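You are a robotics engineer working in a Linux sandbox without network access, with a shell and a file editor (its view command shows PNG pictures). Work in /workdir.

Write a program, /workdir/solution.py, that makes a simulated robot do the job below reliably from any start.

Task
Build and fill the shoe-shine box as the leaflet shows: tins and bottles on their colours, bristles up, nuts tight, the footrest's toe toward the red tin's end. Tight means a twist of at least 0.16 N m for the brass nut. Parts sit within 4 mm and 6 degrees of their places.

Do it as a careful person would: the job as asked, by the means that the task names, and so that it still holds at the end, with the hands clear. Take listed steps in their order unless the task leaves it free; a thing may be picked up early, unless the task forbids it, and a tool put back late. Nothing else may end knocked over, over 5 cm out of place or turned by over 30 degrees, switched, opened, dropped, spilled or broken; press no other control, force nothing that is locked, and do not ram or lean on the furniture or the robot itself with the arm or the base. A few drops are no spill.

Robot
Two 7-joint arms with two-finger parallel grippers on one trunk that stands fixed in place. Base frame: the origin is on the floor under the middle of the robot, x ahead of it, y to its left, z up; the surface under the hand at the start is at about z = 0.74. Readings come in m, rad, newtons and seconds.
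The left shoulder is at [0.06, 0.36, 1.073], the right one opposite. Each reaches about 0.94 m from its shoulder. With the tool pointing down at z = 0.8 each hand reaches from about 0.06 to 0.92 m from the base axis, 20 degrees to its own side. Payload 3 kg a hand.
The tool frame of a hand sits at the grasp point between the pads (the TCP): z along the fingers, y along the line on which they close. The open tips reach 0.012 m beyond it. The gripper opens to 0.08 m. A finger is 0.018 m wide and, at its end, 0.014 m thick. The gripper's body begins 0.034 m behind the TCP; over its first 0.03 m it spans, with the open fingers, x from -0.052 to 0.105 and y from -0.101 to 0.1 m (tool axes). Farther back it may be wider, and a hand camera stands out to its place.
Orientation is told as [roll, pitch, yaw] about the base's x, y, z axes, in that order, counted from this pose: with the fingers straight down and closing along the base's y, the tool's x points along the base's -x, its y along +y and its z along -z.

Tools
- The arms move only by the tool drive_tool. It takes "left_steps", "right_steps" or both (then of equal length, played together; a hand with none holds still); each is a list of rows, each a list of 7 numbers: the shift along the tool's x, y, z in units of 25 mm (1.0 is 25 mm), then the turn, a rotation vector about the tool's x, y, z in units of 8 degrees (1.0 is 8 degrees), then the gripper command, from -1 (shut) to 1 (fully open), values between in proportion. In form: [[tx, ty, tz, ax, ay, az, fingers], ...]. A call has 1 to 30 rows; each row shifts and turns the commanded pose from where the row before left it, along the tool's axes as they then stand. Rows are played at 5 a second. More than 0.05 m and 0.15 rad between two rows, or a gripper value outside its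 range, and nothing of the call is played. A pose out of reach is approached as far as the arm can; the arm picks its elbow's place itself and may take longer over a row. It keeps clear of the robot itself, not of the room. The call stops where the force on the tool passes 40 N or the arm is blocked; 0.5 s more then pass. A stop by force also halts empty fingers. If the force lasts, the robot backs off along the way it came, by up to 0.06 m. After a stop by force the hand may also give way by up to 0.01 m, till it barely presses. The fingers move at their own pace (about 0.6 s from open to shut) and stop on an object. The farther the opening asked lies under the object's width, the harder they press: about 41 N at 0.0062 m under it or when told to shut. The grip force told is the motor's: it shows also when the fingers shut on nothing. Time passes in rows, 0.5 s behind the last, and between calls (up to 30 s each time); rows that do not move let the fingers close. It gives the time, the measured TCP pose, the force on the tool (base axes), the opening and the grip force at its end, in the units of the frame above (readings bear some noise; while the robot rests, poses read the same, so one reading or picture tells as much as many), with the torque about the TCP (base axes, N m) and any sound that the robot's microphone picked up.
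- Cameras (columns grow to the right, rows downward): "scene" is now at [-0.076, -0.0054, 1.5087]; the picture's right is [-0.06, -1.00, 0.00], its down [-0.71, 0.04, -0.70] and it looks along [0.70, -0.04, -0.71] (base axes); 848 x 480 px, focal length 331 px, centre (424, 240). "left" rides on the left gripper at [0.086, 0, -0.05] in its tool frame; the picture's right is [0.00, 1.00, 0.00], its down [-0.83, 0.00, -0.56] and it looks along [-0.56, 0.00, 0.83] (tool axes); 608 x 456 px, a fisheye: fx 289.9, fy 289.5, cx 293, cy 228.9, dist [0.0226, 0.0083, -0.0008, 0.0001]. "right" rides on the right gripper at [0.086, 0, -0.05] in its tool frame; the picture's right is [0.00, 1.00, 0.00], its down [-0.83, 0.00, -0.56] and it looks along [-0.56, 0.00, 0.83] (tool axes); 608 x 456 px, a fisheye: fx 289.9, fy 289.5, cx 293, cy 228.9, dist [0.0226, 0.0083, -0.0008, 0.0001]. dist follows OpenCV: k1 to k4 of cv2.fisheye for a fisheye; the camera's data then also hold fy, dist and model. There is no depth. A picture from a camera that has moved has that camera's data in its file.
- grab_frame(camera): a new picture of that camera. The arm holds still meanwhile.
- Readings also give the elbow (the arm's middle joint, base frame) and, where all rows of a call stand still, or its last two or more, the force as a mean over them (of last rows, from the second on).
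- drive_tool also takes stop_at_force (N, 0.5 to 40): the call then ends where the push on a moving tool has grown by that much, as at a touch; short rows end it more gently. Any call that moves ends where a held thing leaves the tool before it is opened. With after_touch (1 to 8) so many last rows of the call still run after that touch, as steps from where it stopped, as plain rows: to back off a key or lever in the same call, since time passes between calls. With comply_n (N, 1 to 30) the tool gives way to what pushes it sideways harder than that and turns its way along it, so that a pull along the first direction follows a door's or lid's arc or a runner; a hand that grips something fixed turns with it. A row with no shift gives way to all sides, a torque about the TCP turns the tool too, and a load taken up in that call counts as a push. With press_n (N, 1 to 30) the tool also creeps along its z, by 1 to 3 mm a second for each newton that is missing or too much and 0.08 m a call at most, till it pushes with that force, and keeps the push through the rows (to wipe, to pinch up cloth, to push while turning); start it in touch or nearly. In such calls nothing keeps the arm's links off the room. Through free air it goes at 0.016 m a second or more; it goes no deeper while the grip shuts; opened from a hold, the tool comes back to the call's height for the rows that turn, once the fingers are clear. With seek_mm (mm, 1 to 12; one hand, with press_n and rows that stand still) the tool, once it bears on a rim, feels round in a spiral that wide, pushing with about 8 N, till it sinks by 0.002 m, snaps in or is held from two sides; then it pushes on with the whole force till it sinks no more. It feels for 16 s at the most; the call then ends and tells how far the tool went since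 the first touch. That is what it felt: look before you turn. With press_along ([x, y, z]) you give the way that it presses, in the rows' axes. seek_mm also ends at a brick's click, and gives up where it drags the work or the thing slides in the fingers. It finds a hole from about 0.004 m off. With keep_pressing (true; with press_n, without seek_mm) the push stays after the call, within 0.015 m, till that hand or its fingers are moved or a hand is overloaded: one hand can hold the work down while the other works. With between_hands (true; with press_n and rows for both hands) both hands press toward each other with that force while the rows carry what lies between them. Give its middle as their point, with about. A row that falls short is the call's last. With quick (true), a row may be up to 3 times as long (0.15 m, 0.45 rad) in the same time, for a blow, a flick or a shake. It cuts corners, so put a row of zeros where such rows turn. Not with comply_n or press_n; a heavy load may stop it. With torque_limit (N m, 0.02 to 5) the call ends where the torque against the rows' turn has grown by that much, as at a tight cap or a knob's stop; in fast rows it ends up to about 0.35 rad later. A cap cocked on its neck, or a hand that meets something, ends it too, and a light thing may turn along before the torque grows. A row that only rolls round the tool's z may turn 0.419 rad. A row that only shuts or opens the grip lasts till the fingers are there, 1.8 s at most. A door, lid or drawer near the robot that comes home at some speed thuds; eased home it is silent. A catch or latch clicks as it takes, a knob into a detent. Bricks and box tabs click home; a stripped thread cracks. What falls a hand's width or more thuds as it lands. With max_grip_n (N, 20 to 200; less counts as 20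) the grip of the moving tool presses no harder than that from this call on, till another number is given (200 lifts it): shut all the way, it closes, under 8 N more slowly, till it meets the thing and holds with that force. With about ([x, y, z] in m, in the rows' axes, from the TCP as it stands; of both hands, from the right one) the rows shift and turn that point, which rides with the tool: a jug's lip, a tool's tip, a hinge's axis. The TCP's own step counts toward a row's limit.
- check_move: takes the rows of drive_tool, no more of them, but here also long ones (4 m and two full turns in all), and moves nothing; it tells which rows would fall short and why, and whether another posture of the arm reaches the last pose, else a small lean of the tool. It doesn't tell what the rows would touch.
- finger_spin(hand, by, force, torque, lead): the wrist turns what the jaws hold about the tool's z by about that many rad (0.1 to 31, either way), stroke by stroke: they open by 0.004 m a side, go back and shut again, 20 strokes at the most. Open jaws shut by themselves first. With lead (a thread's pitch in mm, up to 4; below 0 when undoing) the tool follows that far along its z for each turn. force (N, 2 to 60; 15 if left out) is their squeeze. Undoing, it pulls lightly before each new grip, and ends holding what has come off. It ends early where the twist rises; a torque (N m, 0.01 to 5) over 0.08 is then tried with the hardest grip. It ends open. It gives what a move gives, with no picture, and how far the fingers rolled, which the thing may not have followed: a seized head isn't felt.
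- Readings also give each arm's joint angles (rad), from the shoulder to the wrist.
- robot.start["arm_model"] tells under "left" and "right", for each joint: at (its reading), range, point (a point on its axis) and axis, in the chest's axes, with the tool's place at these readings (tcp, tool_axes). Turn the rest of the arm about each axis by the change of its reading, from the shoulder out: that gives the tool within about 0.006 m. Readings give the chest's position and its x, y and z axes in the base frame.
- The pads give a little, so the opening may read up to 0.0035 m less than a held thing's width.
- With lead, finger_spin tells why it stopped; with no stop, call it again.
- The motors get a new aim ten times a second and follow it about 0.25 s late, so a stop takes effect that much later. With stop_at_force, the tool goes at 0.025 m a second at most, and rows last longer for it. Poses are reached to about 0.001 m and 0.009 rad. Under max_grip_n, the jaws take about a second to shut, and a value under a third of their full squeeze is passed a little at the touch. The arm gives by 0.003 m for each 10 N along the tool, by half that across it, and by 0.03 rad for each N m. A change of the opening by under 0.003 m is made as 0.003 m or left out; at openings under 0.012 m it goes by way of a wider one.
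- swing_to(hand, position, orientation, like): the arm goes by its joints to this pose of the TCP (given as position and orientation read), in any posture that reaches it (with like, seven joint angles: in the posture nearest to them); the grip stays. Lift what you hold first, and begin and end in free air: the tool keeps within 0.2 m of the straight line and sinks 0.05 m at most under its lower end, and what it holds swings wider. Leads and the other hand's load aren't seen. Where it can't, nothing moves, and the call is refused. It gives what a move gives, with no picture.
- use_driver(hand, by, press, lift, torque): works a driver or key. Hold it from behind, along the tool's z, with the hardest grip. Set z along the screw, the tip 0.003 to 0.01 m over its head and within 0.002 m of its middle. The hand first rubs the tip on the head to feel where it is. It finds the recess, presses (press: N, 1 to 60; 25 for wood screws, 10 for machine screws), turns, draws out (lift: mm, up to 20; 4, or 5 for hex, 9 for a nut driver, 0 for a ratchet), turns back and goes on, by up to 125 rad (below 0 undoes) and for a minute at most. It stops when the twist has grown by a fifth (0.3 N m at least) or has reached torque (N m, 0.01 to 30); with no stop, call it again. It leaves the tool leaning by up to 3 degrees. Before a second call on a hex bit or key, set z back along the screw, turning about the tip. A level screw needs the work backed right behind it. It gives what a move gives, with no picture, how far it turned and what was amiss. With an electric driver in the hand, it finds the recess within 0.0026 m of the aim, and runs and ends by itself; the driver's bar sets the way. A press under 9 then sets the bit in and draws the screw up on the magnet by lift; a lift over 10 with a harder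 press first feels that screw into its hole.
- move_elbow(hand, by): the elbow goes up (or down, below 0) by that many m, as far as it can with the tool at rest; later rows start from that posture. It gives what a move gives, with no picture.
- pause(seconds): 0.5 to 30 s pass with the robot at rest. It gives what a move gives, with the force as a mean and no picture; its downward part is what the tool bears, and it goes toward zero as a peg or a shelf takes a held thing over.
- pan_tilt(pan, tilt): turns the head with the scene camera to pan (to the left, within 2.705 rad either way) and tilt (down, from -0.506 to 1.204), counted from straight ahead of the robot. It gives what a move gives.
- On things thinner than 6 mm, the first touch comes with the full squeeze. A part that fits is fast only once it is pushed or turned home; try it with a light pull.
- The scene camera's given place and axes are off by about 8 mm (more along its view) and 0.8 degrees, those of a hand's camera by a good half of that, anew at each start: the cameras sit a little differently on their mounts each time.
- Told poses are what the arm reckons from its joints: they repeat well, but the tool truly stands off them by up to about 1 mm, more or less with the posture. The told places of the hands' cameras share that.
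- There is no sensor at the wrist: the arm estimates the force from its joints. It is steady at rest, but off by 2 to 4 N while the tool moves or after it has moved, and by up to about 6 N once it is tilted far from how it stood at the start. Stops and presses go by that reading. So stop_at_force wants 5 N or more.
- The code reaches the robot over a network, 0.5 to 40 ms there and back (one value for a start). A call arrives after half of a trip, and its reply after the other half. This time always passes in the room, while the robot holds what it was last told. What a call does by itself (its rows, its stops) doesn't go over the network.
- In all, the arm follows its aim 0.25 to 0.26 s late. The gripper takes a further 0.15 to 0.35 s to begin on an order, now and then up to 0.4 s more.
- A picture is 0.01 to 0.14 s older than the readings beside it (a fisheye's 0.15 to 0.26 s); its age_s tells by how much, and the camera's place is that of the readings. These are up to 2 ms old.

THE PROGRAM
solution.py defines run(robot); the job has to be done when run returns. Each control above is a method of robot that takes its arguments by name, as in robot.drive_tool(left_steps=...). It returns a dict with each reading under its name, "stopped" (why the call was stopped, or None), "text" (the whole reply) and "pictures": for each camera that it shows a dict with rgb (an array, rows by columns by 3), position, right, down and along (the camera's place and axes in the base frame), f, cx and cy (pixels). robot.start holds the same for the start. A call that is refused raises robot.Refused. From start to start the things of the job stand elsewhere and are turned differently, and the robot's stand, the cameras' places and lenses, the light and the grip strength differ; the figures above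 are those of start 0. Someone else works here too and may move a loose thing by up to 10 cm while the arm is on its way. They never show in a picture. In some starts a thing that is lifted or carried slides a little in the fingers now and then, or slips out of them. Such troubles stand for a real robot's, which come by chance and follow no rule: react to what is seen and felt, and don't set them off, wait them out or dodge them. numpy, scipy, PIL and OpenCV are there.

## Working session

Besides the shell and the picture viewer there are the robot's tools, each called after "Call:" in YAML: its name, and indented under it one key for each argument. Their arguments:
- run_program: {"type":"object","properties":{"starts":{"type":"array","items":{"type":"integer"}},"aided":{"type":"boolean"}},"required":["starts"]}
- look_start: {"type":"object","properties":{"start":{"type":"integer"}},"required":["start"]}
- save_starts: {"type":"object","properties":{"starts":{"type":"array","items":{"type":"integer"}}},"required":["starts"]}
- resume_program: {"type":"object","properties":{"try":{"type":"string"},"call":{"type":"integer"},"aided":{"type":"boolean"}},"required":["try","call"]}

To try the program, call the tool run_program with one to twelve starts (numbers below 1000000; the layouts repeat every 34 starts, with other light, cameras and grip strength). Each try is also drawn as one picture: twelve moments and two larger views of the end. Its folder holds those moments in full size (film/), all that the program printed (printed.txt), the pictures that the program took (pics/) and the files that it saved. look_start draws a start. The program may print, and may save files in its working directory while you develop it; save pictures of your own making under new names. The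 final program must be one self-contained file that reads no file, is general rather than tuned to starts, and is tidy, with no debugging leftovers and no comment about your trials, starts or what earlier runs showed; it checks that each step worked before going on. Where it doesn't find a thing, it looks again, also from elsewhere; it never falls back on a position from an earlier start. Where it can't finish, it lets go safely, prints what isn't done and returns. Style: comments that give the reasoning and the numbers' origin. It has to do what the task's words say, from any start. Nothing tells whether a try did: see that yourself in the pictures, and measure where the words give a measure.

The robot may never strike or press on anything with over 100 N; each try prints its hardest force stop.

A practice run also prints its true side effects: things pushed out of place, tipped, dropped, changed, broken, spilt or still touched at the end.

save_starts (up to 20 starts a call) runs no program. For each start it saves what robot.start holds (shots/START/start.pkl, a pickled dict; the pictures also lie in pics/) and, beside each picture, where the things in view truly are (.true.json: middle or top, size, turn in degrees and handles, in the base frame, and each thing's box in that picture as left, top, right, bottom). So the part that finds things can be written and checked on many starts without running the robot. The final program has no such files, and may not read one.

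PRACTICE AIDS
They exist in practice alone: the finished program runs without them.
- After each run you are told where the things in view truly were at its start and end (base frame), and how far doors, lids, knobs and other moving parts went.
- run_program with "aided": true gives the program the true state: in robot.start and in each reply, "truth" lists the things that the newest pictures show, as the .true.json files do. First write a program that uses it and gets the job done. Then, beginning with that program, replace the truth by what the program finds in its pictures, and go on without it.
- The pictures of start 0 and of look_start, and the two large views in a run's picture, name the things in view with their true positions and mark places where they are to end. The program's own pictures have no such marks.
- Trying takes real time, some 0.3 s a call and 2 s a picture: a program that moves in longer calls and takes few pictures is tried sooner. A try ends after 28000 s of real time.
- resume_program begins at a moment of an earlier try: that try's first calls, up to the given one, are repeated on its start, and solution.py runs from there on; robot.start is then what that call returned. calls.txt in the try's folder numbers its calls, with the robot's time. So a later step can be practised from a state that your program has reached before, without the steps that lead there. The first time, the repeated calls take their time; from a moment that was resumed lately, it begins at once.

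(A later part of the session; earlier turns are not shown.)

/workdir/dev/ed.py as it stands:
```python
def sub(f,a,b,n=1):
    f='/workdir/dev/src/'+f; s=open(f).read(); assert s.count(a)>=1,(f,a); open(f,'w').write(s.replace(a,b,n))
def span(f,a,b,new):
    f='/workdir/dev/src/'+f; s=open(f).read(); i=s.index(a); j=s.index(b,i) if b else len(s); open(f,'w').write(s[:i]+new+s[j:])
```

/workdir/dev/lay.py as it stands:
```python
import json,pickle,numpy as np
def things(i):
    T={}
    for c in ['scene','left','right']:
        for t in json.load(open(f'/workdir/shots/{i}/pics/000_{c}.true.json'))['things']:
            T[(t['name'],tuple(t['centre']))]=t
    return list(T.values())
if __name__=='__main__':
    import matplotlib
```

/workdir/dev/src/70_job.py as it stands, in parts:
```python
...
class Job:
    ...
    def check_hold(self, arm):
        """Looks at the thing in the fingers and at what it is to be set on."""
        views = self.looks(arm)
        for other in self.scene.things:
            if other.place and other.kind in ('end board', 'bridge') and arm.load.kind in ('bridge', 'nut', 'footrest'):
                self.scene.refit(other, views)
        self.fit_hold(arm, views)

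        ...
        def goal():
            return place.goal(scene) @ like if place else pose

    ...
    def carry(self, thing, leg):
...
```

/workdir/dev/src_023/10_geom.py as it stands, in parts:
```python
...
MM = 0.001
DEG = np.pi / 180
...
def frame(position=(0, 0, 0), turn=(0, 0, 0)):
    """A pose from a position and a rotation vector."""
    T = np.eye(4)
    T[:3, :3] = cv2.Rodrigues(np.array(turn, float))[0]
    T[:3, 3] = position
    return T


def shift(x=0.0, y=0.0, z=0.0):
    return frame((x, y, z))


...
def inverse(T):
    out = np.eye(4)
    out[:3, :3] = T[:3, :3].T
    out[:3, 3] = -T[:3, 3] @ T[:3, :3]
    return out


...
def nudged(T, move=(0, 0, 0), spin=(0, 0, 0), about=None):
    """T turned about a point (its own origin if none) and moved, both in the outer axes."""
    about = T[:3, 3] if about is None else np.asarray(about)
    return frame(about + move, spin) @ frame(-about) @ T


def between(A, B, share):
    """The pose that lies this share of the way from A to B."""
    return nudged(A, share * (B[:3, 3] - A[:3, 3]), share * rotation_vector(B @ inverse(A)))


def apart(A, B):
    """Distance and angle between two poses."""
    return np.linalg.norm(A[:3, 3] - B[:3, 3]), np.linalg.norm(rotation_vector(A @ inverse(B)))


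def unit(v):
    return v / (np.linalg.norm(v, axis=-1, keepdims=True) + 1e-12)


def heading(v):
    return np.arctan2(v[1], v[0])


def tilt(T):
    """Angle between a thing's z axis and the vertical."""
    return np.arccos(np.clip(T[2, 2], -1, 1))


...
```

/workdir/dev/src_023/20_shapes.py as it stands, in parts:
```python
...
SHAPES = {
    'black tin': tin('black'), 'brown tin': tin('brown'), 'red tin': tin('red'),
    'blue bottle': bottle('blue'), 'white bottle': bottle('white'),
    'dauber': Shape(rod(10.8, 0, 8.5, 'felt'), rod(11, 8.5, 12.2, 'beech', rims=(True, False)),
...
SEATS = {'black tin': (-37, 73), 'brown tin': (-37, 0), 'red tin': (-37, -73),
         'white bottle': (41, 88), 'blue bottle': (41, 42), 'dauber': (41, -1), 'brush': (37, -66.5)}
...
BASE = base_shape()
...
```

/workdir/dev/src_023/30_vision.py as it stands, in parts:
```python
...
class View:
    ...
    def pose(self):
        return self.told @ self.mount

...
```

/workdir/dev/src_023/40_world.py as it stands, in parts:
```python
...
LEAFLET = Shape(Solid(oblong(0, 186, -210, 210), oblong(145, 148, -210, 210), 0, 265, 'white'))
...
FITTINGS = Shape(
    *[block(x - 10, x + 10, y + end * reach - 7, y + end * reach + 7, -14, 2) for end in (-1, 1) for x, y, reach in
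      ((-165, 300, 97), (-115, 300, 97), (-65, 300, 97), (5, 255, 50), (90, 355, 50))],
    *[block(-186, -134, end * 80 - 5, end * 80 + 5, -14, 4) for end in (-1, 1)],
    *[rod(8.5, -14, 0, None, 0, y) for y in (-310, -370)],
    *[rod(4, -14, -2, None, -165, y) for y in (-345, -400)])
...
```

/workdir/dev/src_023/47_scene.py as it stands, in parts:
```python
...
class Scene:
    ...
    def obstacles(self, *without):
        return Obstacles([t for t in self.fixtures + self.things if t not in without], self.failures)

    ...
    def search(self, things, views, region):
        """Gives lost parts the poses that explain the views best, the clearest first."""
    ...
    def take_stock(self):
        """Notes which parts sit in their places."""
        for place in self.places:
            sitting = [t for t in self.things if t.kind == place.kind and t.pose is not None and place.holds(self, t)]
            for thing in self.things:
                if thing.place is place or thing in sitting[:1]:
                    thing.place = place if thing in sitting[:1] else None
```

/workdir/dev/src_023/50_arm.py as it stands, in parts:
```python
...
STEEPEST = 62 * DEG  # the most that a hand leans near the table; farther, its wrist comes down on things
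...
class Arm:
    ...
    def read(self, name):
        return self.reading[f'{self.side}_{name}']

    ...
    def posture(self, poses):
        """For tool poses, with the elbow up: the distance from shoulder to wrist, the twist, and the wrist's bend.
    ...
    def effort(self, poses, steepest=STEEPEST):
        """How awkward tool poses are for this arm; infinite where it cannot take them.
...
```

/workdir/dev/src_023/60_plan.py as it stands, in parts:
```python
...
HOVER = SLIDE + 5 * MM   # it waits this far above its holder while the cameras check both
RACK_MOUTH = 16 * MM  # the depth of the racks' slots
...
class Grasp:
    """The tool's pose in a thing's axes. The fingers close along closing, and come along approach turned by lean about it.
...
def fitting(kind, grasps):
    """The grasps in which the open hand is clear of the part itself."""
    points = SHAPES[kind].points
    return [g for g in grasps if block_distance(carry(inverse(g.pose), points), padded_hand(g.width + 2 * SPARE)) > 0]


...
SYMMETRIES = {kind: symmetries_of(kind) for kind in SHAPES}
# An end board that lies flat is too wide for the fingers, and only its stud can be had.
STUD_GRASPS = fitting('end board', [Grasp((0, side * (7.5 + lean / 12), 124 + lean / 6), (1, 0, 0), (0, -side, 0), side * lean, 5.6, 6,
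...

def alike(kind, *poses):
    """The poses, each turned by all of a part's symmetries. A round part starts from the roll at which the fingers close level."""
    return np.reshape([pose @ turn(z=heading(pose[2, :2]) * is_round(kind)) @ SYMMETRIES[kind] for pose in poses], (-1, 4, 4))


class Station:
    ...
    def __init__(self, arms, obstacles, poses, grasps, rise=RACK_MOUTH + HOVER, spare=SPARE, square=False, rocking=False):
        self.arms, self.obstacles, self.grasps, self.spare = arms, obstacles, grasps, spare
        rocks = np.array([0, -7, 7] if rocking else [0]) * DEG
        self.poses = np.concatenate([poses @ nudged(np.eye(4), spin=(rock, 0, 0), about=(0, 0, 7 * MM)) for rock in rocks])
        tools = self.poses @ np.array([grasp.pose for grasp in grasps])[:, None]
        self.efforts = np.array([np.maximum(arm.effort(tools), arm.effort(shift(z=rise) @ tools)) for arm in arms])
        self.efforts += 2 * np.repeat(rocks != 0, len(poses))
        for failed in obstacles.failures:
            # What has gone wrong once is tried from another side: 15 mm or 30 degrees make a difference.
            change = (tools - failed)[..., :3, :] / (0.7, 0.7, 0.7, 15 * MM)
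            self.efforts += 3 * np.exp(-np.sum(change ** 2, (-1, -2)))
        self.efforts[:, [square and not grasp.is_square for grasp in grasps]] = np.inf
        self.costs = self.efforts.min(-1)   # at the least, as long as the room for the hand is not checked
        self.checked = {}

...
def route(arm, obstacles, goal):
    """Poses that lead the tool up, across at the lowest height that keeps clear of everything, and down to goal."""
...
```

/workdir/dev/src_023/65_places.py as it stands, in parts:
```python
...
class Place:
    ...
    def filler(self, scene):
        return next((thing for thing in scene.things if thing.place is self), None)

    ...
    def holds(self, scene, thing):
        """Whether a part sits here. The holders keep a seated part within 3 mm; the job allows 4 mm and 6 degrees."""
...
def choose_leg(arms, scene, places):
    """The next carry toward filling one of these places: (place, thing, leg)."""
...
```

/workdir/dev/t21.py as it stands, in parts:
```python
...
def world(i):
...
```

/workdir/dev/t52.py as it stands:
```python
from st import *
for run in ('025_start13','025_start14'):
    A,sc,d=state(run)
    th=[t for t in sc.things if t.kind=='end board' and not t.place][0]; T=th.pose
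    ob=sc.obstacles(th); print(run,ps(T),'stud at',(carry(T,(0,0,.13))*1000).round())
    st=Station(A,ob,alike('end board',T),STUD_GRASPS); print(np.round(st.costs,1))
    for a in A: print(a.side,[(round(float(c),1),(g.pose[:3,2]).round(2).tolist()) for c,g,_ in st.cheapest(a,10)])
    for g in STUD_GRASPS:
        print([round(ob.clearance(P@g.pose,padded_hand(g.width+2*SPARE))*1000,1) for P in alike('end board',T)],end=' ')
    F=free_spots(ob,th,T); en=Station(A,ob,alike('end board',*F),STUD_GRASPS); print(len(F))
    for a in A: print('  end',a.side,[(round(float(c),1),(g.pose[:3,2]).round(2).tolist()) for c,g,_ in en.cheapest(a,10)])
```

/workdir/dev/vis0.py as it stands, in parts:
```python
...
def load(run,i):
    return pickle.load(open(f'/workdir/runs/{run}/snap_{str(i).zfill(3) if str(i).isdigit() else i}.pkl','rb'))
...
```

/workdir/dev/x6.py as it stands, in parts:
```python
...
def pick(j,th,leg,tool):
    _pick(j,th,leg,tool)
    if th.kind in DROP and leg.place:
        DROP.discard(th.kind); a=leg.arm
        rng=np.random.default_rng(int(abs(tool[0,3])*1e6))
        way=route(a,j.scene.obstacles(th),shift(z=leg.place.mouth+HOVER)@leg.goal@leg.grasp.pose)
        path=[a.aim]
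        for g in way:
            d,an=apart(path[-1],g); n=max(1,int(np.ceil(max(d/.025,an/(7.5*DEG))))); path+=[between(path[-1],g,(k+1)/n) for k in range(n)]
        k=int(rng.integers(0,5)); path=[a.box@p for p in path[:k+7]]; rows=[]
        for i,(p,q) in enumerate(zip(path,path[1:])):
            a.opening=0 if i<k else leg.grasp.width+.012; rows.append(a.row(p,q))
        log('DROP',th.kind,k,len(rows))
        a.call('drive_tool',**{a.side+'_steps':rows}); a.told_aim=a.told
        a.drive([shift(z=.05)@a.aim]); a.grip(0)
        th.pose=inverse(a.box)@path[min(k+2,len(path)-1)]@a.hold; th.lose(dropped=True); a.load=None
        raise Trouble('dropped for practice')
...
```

```bash
cd /workdir/dev; cat t21.py | head -70; sed -n 1,75p src/45_find.py
```

```text
from lib import *
from lay import things
class FR: start={'left_position':[0,0,0],'left_orientation':[0,0,0],'right_position':[0,0,0],'right_orientation':[0,0,0],'left_finger_gap':.03,'right_finger_gap':.03}
Arm.elbow=property(lambda a:a.balls(a.pose)[-1])
def world(i):
    tr=things(i); c=[t for t in tr if t['name']=='bridge board'][0]['centre']; B=shift(c[0]+.16,c[1],.767)
    A=[Arm(FR,s) for s in ('right','left')]
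    for a in A: a.box=B
    A[0].other,A[1].other=A[::-1]
    sc=Scene(); sc.leaflet.pose=shift(.165,0.03,-.026)
    f=glob.glob(f'/workdir/dev/s_*start{i}.pkl')
    if f:
        P,sc.leaflet.pose=pickle.load(open(f[0],'rb'))
        for t,(k,T) in zip(sc.things,P): t.pose=rested(t.shape,T)
        return A,sc,B
    for t in tr:
        k=NAMES[t['name']]; c=carry(inverse(B),t['centre'])+(0,0,.001)
        if any(w.kind==k and w.pose is not None and np.linalg.norm(w.centre-c)<.006 for w in sc.things): continue
        w=[w for w in sc.things if w.kind==k and w.pose is None][0]
        R=turn(z=t['yaw']*DEG)
        if t['tilt']>80: R=turn(y=t['tilt']*DEG) if c[0]>.1 else turn(x=t['tilt']*DEG)
        w.pose=frame(c)@R@frame(-w.shape.centre)
        if t['tilt']>80: sc.leaflet.pose=shift(.18,0.08,-.026)
    return A,sc,B
if __name__=='__main__':
  for i in map(int,sys.argv[1:]):
    A,sc,B=world(i); t=time.time(); out=[]; worst=0
    for step in leaflet_steps():
        while P:=[p for p in step if not p.filler(sc)]:
            t1=time.time(); place,th,L=choose_leg(A,sc,P); worst=max(worst,time.time()-t1)
            if not L or len(out)>12: out.append(f'{place.kind}: NONE!!!'); th=[w for w in sc.things if w.kind==place.kind and not w.place][0]; th.pose=place.goal(sc); th.place=place; continue
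            g=L.grasp.pose
            if L.cost>3.5 or not L.place or tilt(th.pose)>.2: out.append(f"{th.kind}:{L.arm.side[0]} {L.cost:.1f} t{tilt(th.pose)/DEG:.0f} g{(g[:3,3]*1000).round().astype(int).tolist()} l{np.arccos(-g[2,2])/DEG:.0f} b{L.arm.posture(L.start@g)[2]/DEG:.0f},{L.arm.posture(L.goal@g)[2]/DEG:.0f}"+('' if L.place else f' via{(L.goal[:2,3]*1000).round()} t{tilt(L.goal)/DEG:.0f}'))
            a=L.arm; a.told_aim=a.box@shift(z=.03)@L.start@g; a.load,a.hold,a.opening=th,inverse(g),0
            a.reading={**a.reading,a.side+'_joint angles':[0]*6+[a.sign*a.posture(a.aim)[1]]}
            route(a,sc.obstacles(th),shift(z=(place.mouth if L.place else RACK_MOUTH)+HOVER)@L.goal@g)
            th.pose=L.goal; th.place=L.place
    print(i,B[:2,3],'%.0fs max %.0f'%(time.time()-t,worst),' | '.join(out),flush=True)
# ---------------------------------------------------------------------------
# Searching pictures for things whose place is not known
# ---------------------------------------------------------------------------

CELL, TILE = 4 * MM, 24   # the search grid, and the cells along a side of the tiles that it is done in
SLANTS = 8                # edges are told apart by their direction in steps of 22.5 degrees
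MATERIALS = [name for name in COLOURS if name not in ('board', 'table')]


def colour_evidence(rgb, heights):
    """For each material, from -1 to 1: how much better it explains these colours than the ground behind them does."""
    seen = tints(rgb)

    def density(name, spread):
        misses = (seen[..., None, :] - tints(np.array(COLOURS[name]))) / np.float32(spread)
        return np.exp(-0.5 * np.sum(misses * misses, -1)).mean(-1) / np.prod(spread)

    # The spreads are those measured on the parts, and on the evenly coloured board and table. The
    # cap keeps a part that has the ground's own colour from counting as absent.
    parts = {name: density(name, (0.28, 0.11, 0.15)) for name in MATERIALS}
    behind = np.select([heights > BOARD_Z, heights > TABLE_Z], [parts['walnut'], density('board', (0.18, 0.045, 0.07))],
                       density('table', (0.15, 0.04, 0.05)))
    background = np.minimum(0.6 * behind, 45) + 0.3 * np.mean(list(parts.values()), 0)
    return np.stack([np.tanh(0.5 * np.log((parts[name] + 0.5) / (background + 2))) for name in MATERIALS])


def evidence_of(view):
    """Maps at half the picture's size: one for edges of each slant, then one for each material. 0 where the hand hides."""
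    du, dv = view.slopes
    brightness = np.linalg.norm(view.smooth, axis=2)
    maps = []
    for angle in np.arange(SLANTS) * np.pi / SLANTS:
        c, s = np.float32(np.cos(angle)), np.float32(np.sin(angle))
        along, across = np.linalg.norm(du * c + dv * s, axis=2), np.linalg.norm(dv * c - du * s, axis=2)
        contrast = np.maximum(across - 1.5 * along - 1.5, 0) / (brightness + 40)
        # Edges are widened to half a grid cell either way, and count less amid print or bristles.
        clarity = cv2.dilate(contrast / (contrast + 0.04), np.ones((3, 3)))[::2, ::2]
        maps.append(2 * (clarity - 0.7 * cv2.GaussianBlur(clarity, (0, 0), 6) - 0.12))
    eye, rays = view.pose[:3, 3], view.rays(2.0 * np.moveaxis(np.indices(maps[0].shape)[::-1], 0, -1))
    heights = ground(eye + rays * (BOARD_Z - eye[2]) / np.minimum(rays[..., 2:], -0.1))
    maps = np.concatenate([maps, 0.6 * colour_evidence(view.smooth[::2, ::2] * view.gain, heights)]).astype(np.float32)
    clear = view.clear(eye + 0.3 * rays[::2, ::2].reshape(-1, 3)).reshape(rays[::2, ::2].shape[:2])
    return maps * cv2.erode(np.kron(clear, np.ones((2, 2), np.float32)), np.ones((3, 3)), borderValue=0)


def even_directions(count):
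    z, angle = 1 - (2 * np.arange(count) + 1) / count, np.arange(count) * np.pi * (3 - np.sqrt(5))
    return np.c_[np.sqrt(1 - z * z)[:, None] * np.c_[np.cos(angle), np.sin(angle)], z]


SIGHTS = even_directions(160)


def marks_from(shape, eye):
    """What a shape shows to an eye: 48 points on edges and 24 on faces, each with its direction and its map."""

    def some(weights, count):
        return np.searchsorted(np.cumsum(weights), (np.arange(count) + 0.5) / count * np.sum(weights))

    points, directions, silhouette = shape.outline(eye)
    spots, colours = shape.faces(eye)
    if not (len(points) and len(spots)):
        return None
    edges = some(np.linalg.norm(np.cross(directions, unit(eye - points)), axis=1) * (1 + silhouette), 48)
    faces = some(np.ones(len(spots)), 24)
    return np.vstack([np.c_[points[edges] - shape.centre, directions[edges], np.full(48, -1)],
                      np.c_[spots[faces] - shape.centre, np.zeros((24, 3)), [SLANTS + MATERIALS.index(c) for c in colours[faces]]]])


@functools.cache
def marks_of(shape, sight):
    return marks_from(shape, shape.centre + 0.3 * SIGHTS[sight])


def evidence_at(view, marks, pixels, directions):
```

```bash
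cd /workdir/dev; cat > phys.py <<'EOF'
# my own rough physics model, to see how dropped parts come to lie
import mujoco
from t21 import *
DENS={'tin':1000,'bottle':900,'dauber':650,'brush':550,'nut':8000,'divider':700,'board':650,'bridge':650,'footrest':3000}
def f(v): return ' '.join('%.6f'%x for x in np.ravel(v))
def quat(T): return np.roll(Rotation.from_matrix(T[:3,:3]).as_quat(),1)
class Phys:
    def __init__(s,sc,moving,mu=.6):
        s.sc=sc; s.meshes=[]; out=[]
        def box(x0,x1,y0,y1,z0,z1): return f'<geom type="box" pos="{f(np.array([x0+x1,y0+y1,z0+z1])/2000)}" size="{f(np.abs([x1-x0,y1-y0,z1-z0])/2000)}"/>'
        def geom(so,extra=''):
            c=so.corners; n=len(c)//2; lo,hi=c.min(0),c.max(0); straight=np.allclose(c[:n,:2],c[n:,:2])
            if straight and n>=16: return f'<geom type="cylinder" pos="{f((lo+hi)/2)}" size="{f([(hi-lo)[0]/2,(hi-lo)[2]/2])}" {extra}/>'
            if straight and n==4: return f'<geom type="box" pos="{f((lo+hi)/2)}" size="{f((hi-lo)/2)}" {extra}/>'
            s.meshes.append(f'<mesh name="m{len(s.meshes)}" vertex="{f(c)}"/>'); return f'<geom type="mesh" mesh="m{len(s.meshes)-1}" {extra}/>'
        out+=[box(-260,450,-640,640,-80,-26),box(-205,134,-440,440,-40,-14),'<geom type="plane" pos="0 0 -.76" size="5 5 1"/>']
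        out+=[geom(so) for so in BASE.bodies]+[geom(so) for so in FITTINGS.bodies[12:]]
        for (x,y,reach,t) in((-165,300,97,3.5),(-115,300,97,3.5),(-65,300,97,3.5),(5,255,50,6.5),(90,355,50,6.5)):
            out+=[box(x+sd*t,x+sd*(t+3.6),y+e*reach-7,y+e*reach+7,-14,2) for sd in(-1,1) for e in(-1,1)]
        for e in(-1,1): out+=[box(-186,-134,e*80-5,e*80+5,-14,-4)]+[box(-160+sd*19,-160+sd*26,e*80-5,e*80+5,-14,4) for sd in(-1,1)]
        for name,paint in(('black tin',23),('brown tin',23),('red tin',23),('white bottle',11),('blue bottle',11),('dauber',8)):
            r=paint+6.2
            for a in np.arange(12)*np.pi/6:
                out.append(f'<geom type="box" pos="{f(np.r_[np.add(SEATS[name],(r*np.cos(a),r*np.sin(a))),3.15]/1000)}" euler="0 0 {a/DEG}" size="{f(np.array([1.2,r*.28,3.15])/1000)}"/>')
        L=sc.leaflet.pose; out.append(f'<body pos="{f(L[:3,3])}" quat="{f(quat(L))}">{geom(LEAFLET.solids[0])}</body>')
        s.free=[]
        for t in sc.things:
            if t.pose is None: continue
            free=t in moving or not(t.kind in('nut','footrest','bridge') and (t.place or tilt(t.pose)<.05))
            if t.kind=='end board' and t.place and any(w.kind=='bridge' and w.place for w in sc.things): free=False
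            g=''.join(geom(so,f'density="{DENS[t.kind.split()[-1]]}"') for so in t.shape.bodies)
            out.append(f'<body pos="{f(t.pose[:3,3])}" quat="{f(quat(t.pose))}">{"<freejoint/>"*free}{g}</body>')
            if free: s.free.append(t)
        xml=f'<mujoco><option timestep="0.001" cone="elliptic" impratio="3"><flag multiccd="enable"/></option><default><geom friction="{mu} .005 .0002" condim="6" solref="0.004 1"/></default><asset>{"".join(s.meshes)}</asset><worldbody>{"".join(out)}</worldbody></mujoco>'
        s.m=mujoco.MjModel.from_xml_string(xml); s.d=mujoco.MjData(s.m)
    def run(s,secs,kick=None):
        if kick: k=s.free.index(kick[0]); s.d.qvel[6*k:6*k+6]=kick[1]
        mujoco.mj_step(s.m,s.d,int(secs*1000)); moved=[]
        for k,t in enumerate(s.free):
            q=s.d.qpos[7*k:7*k+7]; T=frame(q[:3],Rotation.from_quat(np.roll(q[3:],-1)).as_rotvec())
            if np.linalg.norm(carry(T,t.shape.corners).mean(0)-carry(t.pose,t.shape.corners).mean(0))>3*MM or abs(tilt(T)-tilt(t.pose))>4*DEG or t.dropped:
                t.pose=T; t.dropped=True; moved.append(t)
                if t.place and not t.place.holds(s.sc,t): t.place=None
        s.sc.take_stock(); return moved
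def ps(T): return '%s t%.0f y%.0f'%((T[:3,3]*1000).round().astype(int).tolist(),tilt(T)/DEG,heading(T[:2,0])/DEG)
if __name__=='__main__':
  cases=[]
  for i in map(int,sys.argv[2:]):
    A,sc,B=world(i); rng=np.random.default_rng(i); t0=time.time()
    for step in sc.steps:
        while P:=[p for p in step if not p.filler(sc)]:
            place,th,L=choose_leg(A,sc,P)
            if not L: th=[w for w in sc.things if w.kind==place.kind and not w.place][0]; th.pose=place.goal(sc); th.place=place; continue
            g=L.grasp.pose; a=L.arm; a.told_aim=a.box@shift(z=.03)@L.start@g; a.load,a.hold,a.opening=th,inverse(g),0
            a.reading={**a.reading,a.side+'_joint angles':[0]*6+[a.sign*a.posture(a.aim)[1]]}
            way=route(a,sc.obstacles(th),shift(z=(place.mouth if L.place else RACK_MOUTH)+HOVER)@L.goal@g); a.load=None
            keep=[(t.pose,t.place) for t in sc.things]
            for n in range(3 if L.place else 0):
                share=min(1,rng.uniform(0,1.3)); k=int(share*(len(way)-1)); T=way[k]@inverse(g)
                v=(way[min(k+1,len(way)-1)]-way[k])[:3,3]; v=unit(v)*min(np.linalg.norm(v),.025)*5
                th.pose=nudged(T,rng.normal(size=3)*.7*MM,rng.normal(size=3)*1.2*DEG); th.dropped=True
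                moved=Phys(sc,[th],rng.uniform(.4,.9)).run(2,(th,np.r_[v,rng.normal(size=3)*.4]))
                cases.append(dict(layout=i,kind=th.kind,share=share,things=[(t.pose,t.place and sc.places.index(t.place),t.dropped) for t in sc.things],
                    text='; '.join('%s %s%s'%(t.kind,ps(t.pose),' P'*bool(t.place)) for t in moved)))
                for t,(p,pl) in zip(sc.things,keep): t.pose,t.place,t.dropped=p,pl,False
            th.pose=L.goal; th.place=L.place
    print(i,'%.0fs'%(time.time()-t0),flush=True)
  pickle.dump(cases,open(sys.argv[1],'wb'))
EOF
export OMP_NUM_THREADS=1 OPENBLAS_NUM_THREADS=1; (timeout 550 python3 phys.py dr0.pkl 0 1 4 5 > o0.txt 2>&1 &  timeout 550 python3 phys.py dr1.pkl 13 14 19 2 > o1.txt 2>&1; wait); cat o0.txt o1.txt; python3 - <<'EOF'
import pickle
C=pickle.load(open('/workdir/dev/dr0.pkl','rb'))
for c in C[:48]: print('%.2f'%c['share'],c['text'])
EOF
```

```text
0 67s
1 21s
4 20s
5 20s
13 21s
14 22s
19 24s
2 25s
0.83 red tin [-38, -94, 6] t0 y81
0.00 red tin [-90, -421, -14] t0 y38
0.87 red tin [-35, -71, 0] t0 y70 P
0.94 brown tin [-37, 0, 0] t0 y79 P
0.51 brown tin [-112, -135, 18] t150 y112
0.20 brown tin [-125, -240, -2] t30 y54
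0.26 black tin [-94, -177, 7] t180 y-111
0.60 black tin [-112, -36, 21] t159 y120
1.00 black tin [-36, 73, 0] t0 y73 P
0.30 white bottle [-26, -207, -14] t0 y-3; blue bottle [69, -298, -14] t0 y-5; brush [13, -244, 1] t97 y-16
0.93 brush [37, -65, 0] t0 y90 P
0.73 brush [42, -130, 3] t12 y91
0.54 blue bottle [-133, -59, -1] t73 y61
0.06 blue bottle [76, -272, 0] t90 y131
0.16 blue bottle [76, -244, 0] t90 y77
1.00 dauber [41, -2, 0] t0 y135 P
0.97 dauber [53, -3, 19] t105 y62
0.25 dauber [-76, -275, -2] t94 y-154
0.24 white bottle [-15, -136, 13] t69 y51
0.08 white bottle [-34, -187, -1] t70 y7
0.09 white bottle [-101, -328, 0] t90 y63
0.12 divider [-149, 273, -12] t58 y90
0.78 divider [-23, 43, 21] t0 y90
1.00 divider [1, 0, 8] t5 y90
0.15 side board [-86, 254, 0] t90 y87
1.00 side board [75, 2, 24] t10 y90
0.12 side board [-80, 267, -12] t61 y92
1.00 side board [-76, 0, 0] t0 y-90 P
0.57 side board [-72, 122, 42] t0 y-90
0.91 side board [-76, 0, 0] t0 y-90 P
1.00 end board [0, -128, 42] t0 y-178
0.32 end board [-9, 135, 8] t21 y-119
0.44 white bottle [39, 88, 9] t42 y74; end board [-34, 79, 35] t59 y-124
0.14 end board [73, 335, 4] t89 y-87
0.05 end board [90, 353, -14] t0 y-90
0.98 end board [-1, 128, 0] t0 y-0 P
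0.12 bridge [-146, 4, 2] t15 y-103
0.75 bridge [-26, 1, 110] t0 y-88
0.75 bridge [-43, 1, 124] t180 y-90
0.37 nut [-103, -182, -1] t90 y9
0.34 nut [-102, -186, -14] t0 y46
1.00 nut [-38, -91, 28] t51 y161
0.28 nut [-120, -120, -14] t0 y-129
0.75 nut [-43, 64, 21] t0 y-92
0.71 nut [-24, 44, 7] t51 y-129
0.34 footrest [-8, -187, 14] t34 y-84
0.32 footrest [-14, -224, -3] t59 y-92
0.99 footrest [1, -1, 136] t0 y-91
```

```bash
cd /workdir/dev; python3 - <<'EOF'
import sys; sys.path.insert(0,'/workdir/dev')
from ed import *
span('60_plan.py',"# An end board that lies flat is too wide","def alike(",'''# An end board that lies flat is too wide for the fingers, and only its stud can be had. That holds best across the pads' whole width.
STUD_GRASPS = fitting('end board', [Grasp((0, side * short, 122 + max(lean, 0) / 5), (1, 0, 0), (0, -side, 0), side * lean, 5.6,
                                          6 + short / 2 + abs(lean) / 8, pivots=True)
                                    for side in (-1, 1) for short in (0, 4, 7.3, 9) for lean in (-10, 0, 10, 20, 30)])


''')
sub('60_plan.py','''        self.efforts = np.array([np.maximum(arm.effort(tools), arm.effort(shift(z=rise) @ tools)) for arm in arms])
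''','''        # A stud stands high enough for a level hand.
        steepest = np.array([[102 * DEG if grasp.pivots else STEEPEST] for grasp in grasps])
        self.efforts = np.array([np.maximum(arm.effort(tools, steepest), arm.effort(shift(z=rise) @ tools, steepest)) for arm in arms])
''')
EOF
grep -n "def alike" -B8 -A3 src/60_plan.py; cat ed.py
cat > t53.py <<'EOF'
# recovery planning on sampled drops: t53.py file kinds(comma or all) [indices]
from phys import *
def desc(L):
    g=L.grasp.pose
    return f"{L.arm.side[0]}{L.cost:.0f}"+'R'*L.grasp.rough+'S'*L.grasp.pivots+'H'*bool(L.then)+('' if L.place or (L.then and L.then.place) else '>%s'%(L.goal[:2,3]*1000).round().astype(int).tolist())
def load(c):
    A,sc,B=world(c['layout'])
    for t,(p,pl,dr) in zip(sc.things,c['things']): t.pose,t.place,t.dropped=p,None if pl is None else sc.places[pl],dr
    for p in sc.places: p.tight=True
    return A,sc
def recover(A,sc,out):
    for n in range(14):
        if not any(t.dropped and not t.place for t in sc.things): return True
        P=next(P for P in([p for p in s if not p.filler(sc)] for s in sc.steps) if P)
        place,th,L=choose_leg(A,sc,P)
        if not L: out.append('NONE '+place.kind); return False
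        if th.dropped or not L.place: out.append(th.kind.split()[0][:4]+':'+desc(L))
        if L.__class__.__name__=='Drag':
            th.pose=L.goal; Phys(sc,[th]).run(1); continue
        l=L.then or L; th.pose,th.place=l.goal,l.place
        if L.grasp.rough: th.dropped=True
        if any(t.dropped and not t.place for t in sc.things): Phys(sc,[t for t in sc.things if t.dropped and not t.place]).run(.8)
    out.append('LOOP'); return False
if __name__=='__main__':
  C=pickle.load(open(sys.argv[1],'rb'))
  for n,c in enumerate(C):
    if sys.argv[2]!='all' and not any(k in c['kind'] for k in sys.argv[2].split(',')): continue
    if sys.argv[3:] and str(n) not in sys.argv[3:]: continue
    A,sc=load(c); out=[]; t0=time.time()
    if any(t.pose[2,3]<-.1 for t in sc.things): ok=False; out=['FLOOR']
    else: ok=recover(A,sc,out)
    print('ok  ' if ok else 'FAIL',sys.argv[1][2],n,c['kind'],'|',c['text'],'|',' '.join(out),'%.0fs'%(time.time()-t0),flush=True)
EOF
export OMP_NUM_THREADS=1 OPENBLAS_NUM_THREADS=1; python3 t52.py 2>&1 | grep -v float64 | cut -c1-250; (python3 t53.py dr0.pkl all > o0.txt 2>&1 &  python3 t53.py dr1.pkl all > o1.txt 2>&1; wait)
```

```text
128-TURNING_GRASPS = {kind: turning_grasps_of(kind) for kind in SHAPES}
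129-SYMMETRIES = {kind: symmetries_of(kind) for kind in SHAPES}
130-# An end board that lies flat is too wide for the fingers, and only its stud can be had. That holds best across the pads' whole width.
131-STUD_GRASPS = fitting('end board', [Grasp((0, side * short, 122 + max(lean, 0) / 5), (1, 0, 0), (0, -side, 0), side * lean, 5.6,
132-                                          6 + short / 2 + abs(lean) / 8, pivots=True)
133-                                    for side in (-1, 1) for short in (0, 4, 7.3, 9) for lean in (-10, 0, 10, 20, 30)])
134-
135-
136:def alike(kind, *poses):
137-    """The poses, each turned by all of a part's symmetries. A round part starts from the roll at which the fingers close level."""
138-    return np.reshape([pose @ turn(z=heading(pose[2, :2]) * is_round(kind)) @ SYMMETRIES[kind] for pose in poses], (-1, 4, 4))
139-
def sub(f,a,b,n=1):
    f='/workdir/dev/src/'+f; s=open(f).read(); assert s.count(a)>=1,(f,a); open(f,'w').write(s.replace(a,b,n))
def span(f,a,b,new):
    f='/workdir/dev/src/'+f; s=open(f).read(); i=s.index(a); j=s.index(b,i) if b else len(s); open(f,'w').write(s[:i]+new+s[j:])
025_start13 [-68. 246.   0.] t90.4 y-108.2 stud at [-191.  286.   -0.]
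[[inf inf inf inf inf inf inf inf inf inf inf inf inf inf inf inf inf inf inf inf inf inf inf inf inf inf inf inf inf inf inf inf inf inf inf inf inf inf inf inf]
 [0.1 0.7 3.3 inf inf 0.1 0.7 3.1 inf inf 0.1 0.6 3.  inf inf 0.1 0.6 3.  inf inf 2.1 inf inf inf inf 2.1 inf inf inf inf 2.1 inf inf inf inf 2.1 inf inf inf inf]]
right []
left [(9.0, [0.0, 1.0, 0.0]), (9.9, [0.0, 0.98, 0.17]), (10.3, [0.0, 1.0, 0.0]), (11.0, [0.0, 0.98, 0.17]), (11.1, [0.0, 1.0, 0.0]), (11.8, [0.0, 0.98, 0.17]), (12.0, [0.0, -0.98, 0.17]), (13.0, [0.0, 0.98, -0.17]), (13.1, [0.0, -0.98, 0.17]), (13.9,
  end right [(13.6, [0.0, 0.98, -0.17]), (13.7, [0.0, -0.87, -0.5]), (14.4, [0.0, 0.87, -0.5]), (15.2, [0.0, -0.94, -0.34]), (15.5, [0.0, 0.94, -0.34]), (15.6, [0.0, 0.98, -0.17]), (15.7, [0.0, -0.87, -0.5]), (16.3, [0.0, 0.87, -0.5]), (16.7, [0.0, 1
  end left [(9.2, [0.0, 1.0, 0.0]), (9.8, [0.0, 0.98, -0.17]), (10.1, [0.0, -0.98, -0.17]), (10.2, [0.0, -1.0, 0.0]), (10.5, [0.0, 0.94, -0.34]), (10.6, [0.0, -0.94, -0.34]), (11.2, [0.0, 0.87, -0.5]), (11.2, [0.0, 1.0, 0.0]), (11.3, [0.0, -0.87, -0.
025_start14 [ 19. 169.  13.] t100.2 y168.8 stud at [ 44. 294. -10.]
[[inf inf inf inf inf inf inf inf inf inf inf inf inf inf inf inf inf inf inf inf inf inf inf inf inf inf inf inf inf inf inf inf inf inf inf inf inf inf inf inf]
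 [0.  0.  0.2 0.4 0.7 0.  0.  0.2 0.4 0.7 0.  0.  0.2 0.4 0.7 0.  0.  0.2 0.4 0.7 1.1 0.8 0.6 0.6 0.8 1.1 0.8 0.6 0.6 0.8 1.1 0.8 0.6 0.6 0.8 1.1 0.8 0.6 0.7 0.8]]
right []
left [(12.3, [0.0, 0.98, 0.17]), (13.5, [0.0, -0.98, 0.17])]
  end right [(10.3, [0.0, 0.98, -0.17]), (10.5, [0.0, -0.94, -0.34]), (10.6, [0.0, -0.98, -0.17]), (10.7, [0.0, 0.94, -0.34]), (11.2, [0.0, -0.87, -0.5]), (11.4, [0.0, 0.87, -0.5]), (12.3, [0.0, 0.98, -0.17]), (12.5, [0.0, -0.94, -0.34]), (12.6, [0.0
  end left [(9.2, [0.0, 1.0, 0.0]), (9.8, [0.0, 0.98, -0.17]), (10.0, [0.0, -1.0, 0.0]), (10.4, [0.0, -0.98, -0.17]), (10.5, [0.0, 0.94, -0.34]), (11.1, [0.0, -0.94, -0.34]), (11.2, [0.0, 0.87, -0.5]), (11.2, [0.0, 1.0, 0.0]), (11.4, [0.0, -0.87, -0.
Still running in the background as job /tmp/bash_jobs.1000/7e78d661402e (pid 4128).
```

```bash
cd /workdir/dev; ls /tmp/bash_jobs.1000/7e78d661402e 2>/dev/null; pgrep -af t53; wc -l o0.txt o1.txt; cat o0.txt o1.txt | awk '{k=$4; if($5!="|") k=$5; n[k]++; if($1=="FAIL") f[k]++} END{for(k in n) print k,n[k],f[k]+0}'
```

```text
pid
stderr
stdout
waiter
   86 o0.txt
   41 o1.txt
  127 total
divider 9 0
tin 27 0
nut 8 3
board 36 4
footrest 3 1
dauber 9 1
bridge 8 3
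brush 9 0
bottle 18 3
```

```bash
cd /workdir/dev; sleep 500; cat o0.txt o1.txt | grep FAIL | cut -c6-230; wc -l o0.txt o1.txt
```

```text
0 38 bridge | bridge [-43, 1, 124] t180 y-90 | brid:l4R>[-40, 260] brid:l6R>[-40, -190] brid:r6R>[-115, -265] brid:r4R>[-55, -280] brid:r6R>[-25, 260] brid:r9R>[-40, -190] brid:r6R>[-40, -265] brid:r5R>[-40, 260] brid:r5R>[-4
0 41 nut | nut [-38, -91, 28] t51 y161 | NONE nut 53s
0 43 nut | nut [-43, 64, 21] t0 y-92 | NONE nut 5s
0 44 nut | nut [-24, 44, 7] t51 y-129 | NONE nut 29s
0 46 footrest | footrest [-14, -224, -3] t59 y-92 | foot:r3R>[89, -248] foot:r3R>[-47, -285] foot:r3R>[89, -248] foot:r3R>[-47, -285] foot:r3R>[89, -248] foot:r3R>[-47, -285] foot:r3R>[89, -248] foot:r3R>[-47, -285] foot:r3R>
0 73 side board | dauber [41, -1, 10] t51 y81; side board [161, 36, -23] t65 y90 | daub:l2 NONE side board 21s
0 84 bridge | bridge [-112, 3, 0] t180 y-90 | NONE bridge 10s
0 85 bridge | bridge [-112, 1, -14] t0 y-90 | NONE bridge 1s
0 86 bridge | bridge [42, 1, 124] t180 y-90 | brid:l3R>[-40, 260] brid:l4R>[-40, 350] brid:l5R>[-100, -250] nut:r1>[-10, -205] brid:r4R>[-40, -265] brid:r4R>[-115, -250] brid:r4R>[-40, -265] brid:r4R>[-115, -250] brid:r4R>[-4
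0 88 nut | nut [-21, -163, -14] t0 y54 | NONE nut 15s
0 107 brush | brush [8, -106, 32] t113 y49 | brus:r2R>[-28, -215] brus:r3R>[-69, -310] brus:r3R>[-24, -205] brus:r2R>[-73, -320] brus:r2R>[-24, -205] brus:r2R>[-73, -320] brus:r2R>[-24, -205] brus:r2R>[-73, -320] brus:r2R>[-2
0 117 divider | divider [21, 21, 29] t153 y86 | NONE divider 18s
0 121 side board | side board [159, 35, -21] t68 y87 | NONE side board 20s
0 122 side board | side board [160, 9, -21] t68 y93 | NONE side board 19s
0 134 bridge | bridge [-105, 2, -6] t26 y90 | NONE bridge 11s
0 135 nut | nut [-43, -104, 20] t77 y116 | NONE nut 63s
0 138 nut | nut [-33, 74, 21] t0 y-55 | NONE nut 5s
0 139 nut | nut [-37, 35, 13] t14 y71 | NONE nut 10s
0 141 footrest | footrest [-34, 2, 47] t180 y-78 | NONE footrest 6s
0 143 footrest | footrest [-27, 14, 47] t180 y-93 | NONE footrest 3s
1 12 dauber | dauber [152, -43, -14] t94 y168 | NONE dauber 137s
1 15 blue bottle | blue bottle [148, -1, -12] t90 y178 | NONE blue bottle 139s
1 17 blue bottle | blue bottle [149, 103, -12] t90 y-174 | NONE blue bottle 143s
1 19 white bottle | white bottle [148, -35, -12] t90 y-0 | NONE white bottle 169s
1 28 side board | side board [-113, 111, 28] t180 y-89 | side:r1R>[-25, -220] side:r0R>[80, -265] side:r0R>[-70, -280] side:r0R>[95, -280] side:r0R>[-70, -280] side:r0R>[80, -265] side:r0R>[-70, -280] side:r0R>[95, -280] side
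1 33 end board | end board [35, 231, 5] t83 y-39 | NONE end board 13s
1 34 end board | end board [62, 271, 21] t106 y-62 | NONE end board 12s
1 41 nut | nut [-36, -101, 15] t98 y112 | NONE nut 69s
1 42 nut | nut [-7, -40, 8] t56 y153 | NONE nut 28s
1 43 nut | nut [-55, 37, 13] t90 y80 | NONE nut 36s
1 44 nut | nut [-33, 26, 17] t82 y77 | NONE nut 37s
1 62 dauber | dauber [11, -48, 11] t88 y72 | NONE dauber 126s
1 64 blue bottle | blue bottle [148, -9, -12] t90 y-180 | NONE blue bottle 105s
  156 o0.txt
   65 o1.txt
  221 total
```

```bash
cd /workdir/runs; for r in 0{14,15,16,17,18,19,20,21,22}_*; do [ -f $r/log.txt ] && grep -B3 "held thing left the tool'" $r/log.txt | grep -v "refit\|base \|look " | sed "s/^/$r /" | cut -c1-150; done 2>/dev/null | head -40; cd ../dev; wc -l o0.txt o1.txt; cat o0.txt o1.txt | grep FAIL | cut -c6-150 | tail -n +21 | grep -v "^1 [0-6]\?[0-9] "
```

```text
  158 o0.txt
   66 o1.txt
  224 total
```

```bash
cd /workdir/runs; ls -d 01[4-9]_* 02[0-2]_* | tr '\n' ' '; grep -l "left the tool" */log.txt */printed.txt; for r in 018_start41 018_start64 018_start95 019_* 02[01]_*; do [ -f $r/log.txt ] && grep -B4 "\* .*left the tool" $r/log.txt | grep -v "refit\|base \|look " | sed "s/^/$r /" | cut -c1-170; done 2>/dev/null | head -40; ps aux | grep t53 | head; tail -2 ../dev/o0.txt ../dev/o1.txt | cut -c1-200
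```

```text
014_start40 014_start46 014_start49 014_start61 015_start61 016_start49 017_start49 018_start36 018_start41 018_start44 018_start50 018_start54 018_start62 018_start64 018_start95 019_start1 019_start44 020_start1 020_start44 021_start41 021_start64 021_start95 022_start7 018_start41/log.txt
018_start64/log.txt
018_start95/log.txt
021_start41/log.txt
021_start95/log.txt
022_start7/log.txt
023_start29/log.txt
024_start1/log.txt
024_start4/log.txt
025_start13/log.txt
018_start41/printed.txt
018_start64/printed.txt
018_start95/printed.txt
021_start41/printed.txt
022_start7/printed.txt
023_start29/printed.txt
024_start1/printed.txt
024_start4/printed.txt
025_start13/printed.txt
018_start41  490  924.4   set_down right [  -1.  -128.   123.9] t0.0 y90.0 P:nut
018_start41  491  926.0      * drive_tool {} {'stopped': 'stopped in row 5 (right hand): the held thing left the tool; the commanded pose is now the measured one', "right
018_start64  594 1174.9       * drive_tool {'press_n': 10, 'seek_mm': 3, 'press_along': [0.022828242711245412, 0.007864119568580625, 0.9997084709844802]} {'stopped': None
018_start64  594 1174.9     -> 0.0106
018_start64  594 1174.9    TROUBLE set_down the white bottle does not go down
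018_start64  596 1177.3   set_down right [ -86.4 -401.7  -13.9] t0.2 y30.4
018_start64  599 1188.4      * drive_tool {} {'stopped': 'stopped in row 12 (right hand): the held thing left the tool; the commanded pose is now the measured one', "righ
018_start95   48  110.1   set_down right [-37. -73.   0.] t0.0 y75.0 P:red tin
018_start95   49  112.3      * drive_tool {} {'stopped': 'stopped in row 9 (right hand): the held thing left the tool; the commanded pose is now the measured one', "right
021_start41  301  608.0   set_down right [-0.2  0.1 -0.4] t0.2 y90.0 P:divider
021_start41  302  610.0      * drive_tool {} {'stopped': 'stopped in row 7 (right hand): the held thing left the tool; the commanded pose is now the measured one', "right
021_start41 --
021_start41  322  655.8     * drive_tool {'stop_at_force': 15} {'stopped': 'stopped in row 6 (right hand): the held thing left the tool; the commanded pose is now the mea
021_start95  331  675.4  carry white bottle right c0.9 g[ 0.   0.  73.5] l-15 place
021_start95  341  697.8     * drive_tool {'stop_at_force': 15} {'stopped': 'stopped in row 6 (right hand): the held thing left the tool; the commanded pose is now the mea
agent     4635  0.0  0.0   4320  2652 ?        S    23:09   0:00 grep t53tail: option used in invalid context -- 2
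```

```bash
cd /workdir/dev; pkill -f t53.py; cp o0.txt late0.txt; cp o1.txt late1.txt; python3 - <<'EOF'
s=open('phys.py').read()
s=s.replace("share=min(1,rng.uniform(0,1.3)); k=int(share*(len(way)-1)); T=way[k]@inverse(g)",
"""path=[a.aim]
                for P in way:
                    m=max(1,int(np.ceil(max(apart(path[-1],P)[0]/.025,apart(path[-1],P)[1]/(7.5*DEG))))); path+=[between(path[-1],P,(j+1)/m) for j in range(m)]
                k=min(int(rng.integers(1,12)),len(path)-1); share=k; T=path[k]@inverse(g)""")
s=s.replace("v=(way[min(k+1,len(way)-1)]-way[k])[:3,3];","v=(path[k]-path[k-1])[:3,3];")
s=s.replace("            if np.linalg.norm(carry(T,","""            if t.kind in('bridge','divider','side board') and T[2,2]<-.3: T=T@frame(t.shape.centre,(np.pi,0,0))@frame(-t.shape.centre)
            if np.linalg.norm(carry(T,""")
s=s.replace('friction="{mu} .005 .0002"','friction="{mu} .005 .0004"')
open('phys.py','w').write(s)
EOF
export OMP_NUM_THREADS=1 OPENBLAS_NUM_THREADS=1; (timeout 550 python3 phys.py de0.pkl 0 1 4 5 3 > o0.txt 2>&1 &  timeout 550 python3 phys.py de1.pkl 13 14 19 2 26 > o1.txt 2>&1; wait); cat o0.txt o1.txt; python3 - <<'EOF'
import pickle,collections,re
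n=collections.defaultdict(collections.Counter)
for f in('de0','de1'):
  for c in pickle.load(open('/workdir/dev/%s.pkl'%f,'rb')):
    m=[p for p in c['text'].split('; ') if p.startswith(c['kind'])]
    t=int(re.search(r' t(\d+)',m[0]).group(1)) if m else -1
    n[c['kind'].split()[-1] if 'board' not in c['kind'] else c['kind']][('up' if t<8 else 'tilt' if t<75 else 'side' if t<110 else 'over')+'+'*(';' in c['text'])]+=1
for k in n: print(k,dict(n[k]))
EOF
(python3 t53.py de0.pkl board,bridge,brush,footrest,divider,nut > o0.txt 2>&1 &  python3 t53.py de1.pkl board,bridge,brush,footrest,divider,nut > o1.txt 2>&1 &) ; sleep 300
```

```text
0 60s
1 19s
4 18s
5 18s
3 21s
13 19s
14 20s
19 21s
2 22s
26 19s
tin {'up': 55, 'side': 8, 'over': 11, 'tilt': 15, 'up+': 1}
brush {'up': 27, 'side': 2, 'over': 1}
bottle {'side': 50, 'up': 5, 'tilt': 5}
dauber {'side': 19, 'up': 3, 'over': 4, 'tilt': 4}
divider {'up': 23, 'side': 3, 'tilt': 3, 'tilt+': 1}
side board {'up': 25, 'tilt': 26, 'tilt+': 2, 'side': 7}
end board {'side': 23, 'tilt': 5, 'up': 30, 'tilt+': 2}
bridge {'up': 18, 'tilt': 12}
nut {'up': 41, 'over': 8, 'side': 8, 'tilt': 3}
footrest {'tilt': 6, 'side': 5, 'over': 11, 'up': 8}
```

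```bash
cd /workdir/dev; sleep 560; cat o0.txt o1.txt | grep FAIL | cut -c6-200; wc -l o0.txt o1.txt
```

```text
0 38 bridge | bridge [-106, 16, -6] t27 y-89 | NONE bridge 10s
0 58 brush | brush [-14, -216, 1] t97 y40 | brus:r3R>[-67, -204] brus:r3R>[-88, -345] brus:r3R>[-24, -205] brus:r2R>[-69, -265] brus:r2R>[-9, -205] brus:r2R>[-69, -265] brus:r2R>[-9, -205] brus:r
0 85 bridge | bridge [-113, 0, -14] t0 y-91 | NONE bridge 1s
0 134 bridge | bridge [-92, 0, 2] t66 y90 | NONE bridge 10s
0 179 end board | end board [94, 353, 10] t104 y-90 | NONE end board 11s
0 181 bridge | bridge [-115, 3, -14] t0 y-90 | NONE bridge 0s
0 223 end board | end board [5, 221, 10] t99 y-96 | NONE end board 12s
0 226 end board | end board [71, 319, 8] t95 y-73 | NONE end board 11s
0 229 bridge | bridge [-111, -4, -14] t0 y90 | NONE bridge 1s
1 35 end board | end board [102, 356, 7] t103 y-99 | NONE end board 10s
1 85 bridge | bridge [-105, -1, -5] t29 y-89 | NONE bridge 10s
1 95 footrest | footrest [-9, -280, 4] t75 y-91 | foot:r2R>[105, -248] foot:r3R>[-47, -285] foot:r3R>[104, -248] foot:r3R>[-47, -285] foot:r3R>[104, -248] foot:r3R>[-47, -285] foot:r3R>[104, -248
1 127 end board | end board [4, 204, 20] t90 y-93 | end:l0>[-85, 305] end:l0>[90, 355] end:l0>[-85, 305] end:l0>[90, 355] end:l0>[-85, 305] end:l0>[90, 355] end:l0>[-85, 305] end:l0>[90, 355] end
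1 131 end board | end board [101, 352, 7] t103 y-82 | NONE end board 11s
1 132 bridge | bridge [-94, 1, 1] t58 y90 | NONE bridge 10s
1 133 bridge | bridge [-111, -4, -14] t0 y90 | NONE bridge 1s
1 134 bridge | bridge [-98, -3, -2] t42 y90 | NONE bridge 10s
1 222 end board | end board [-3, 208, 11] t99 y-68 | NONE end board 12s
1 227 end board | end board [99, 359, 7] t103 y-83 | NONE end board 12s
1 228 bridge | bridge [-95, -1, 2] t60 y90 | NONE bridge 11s
  150 o0.txt
  150 o1.txt
  300 total
```

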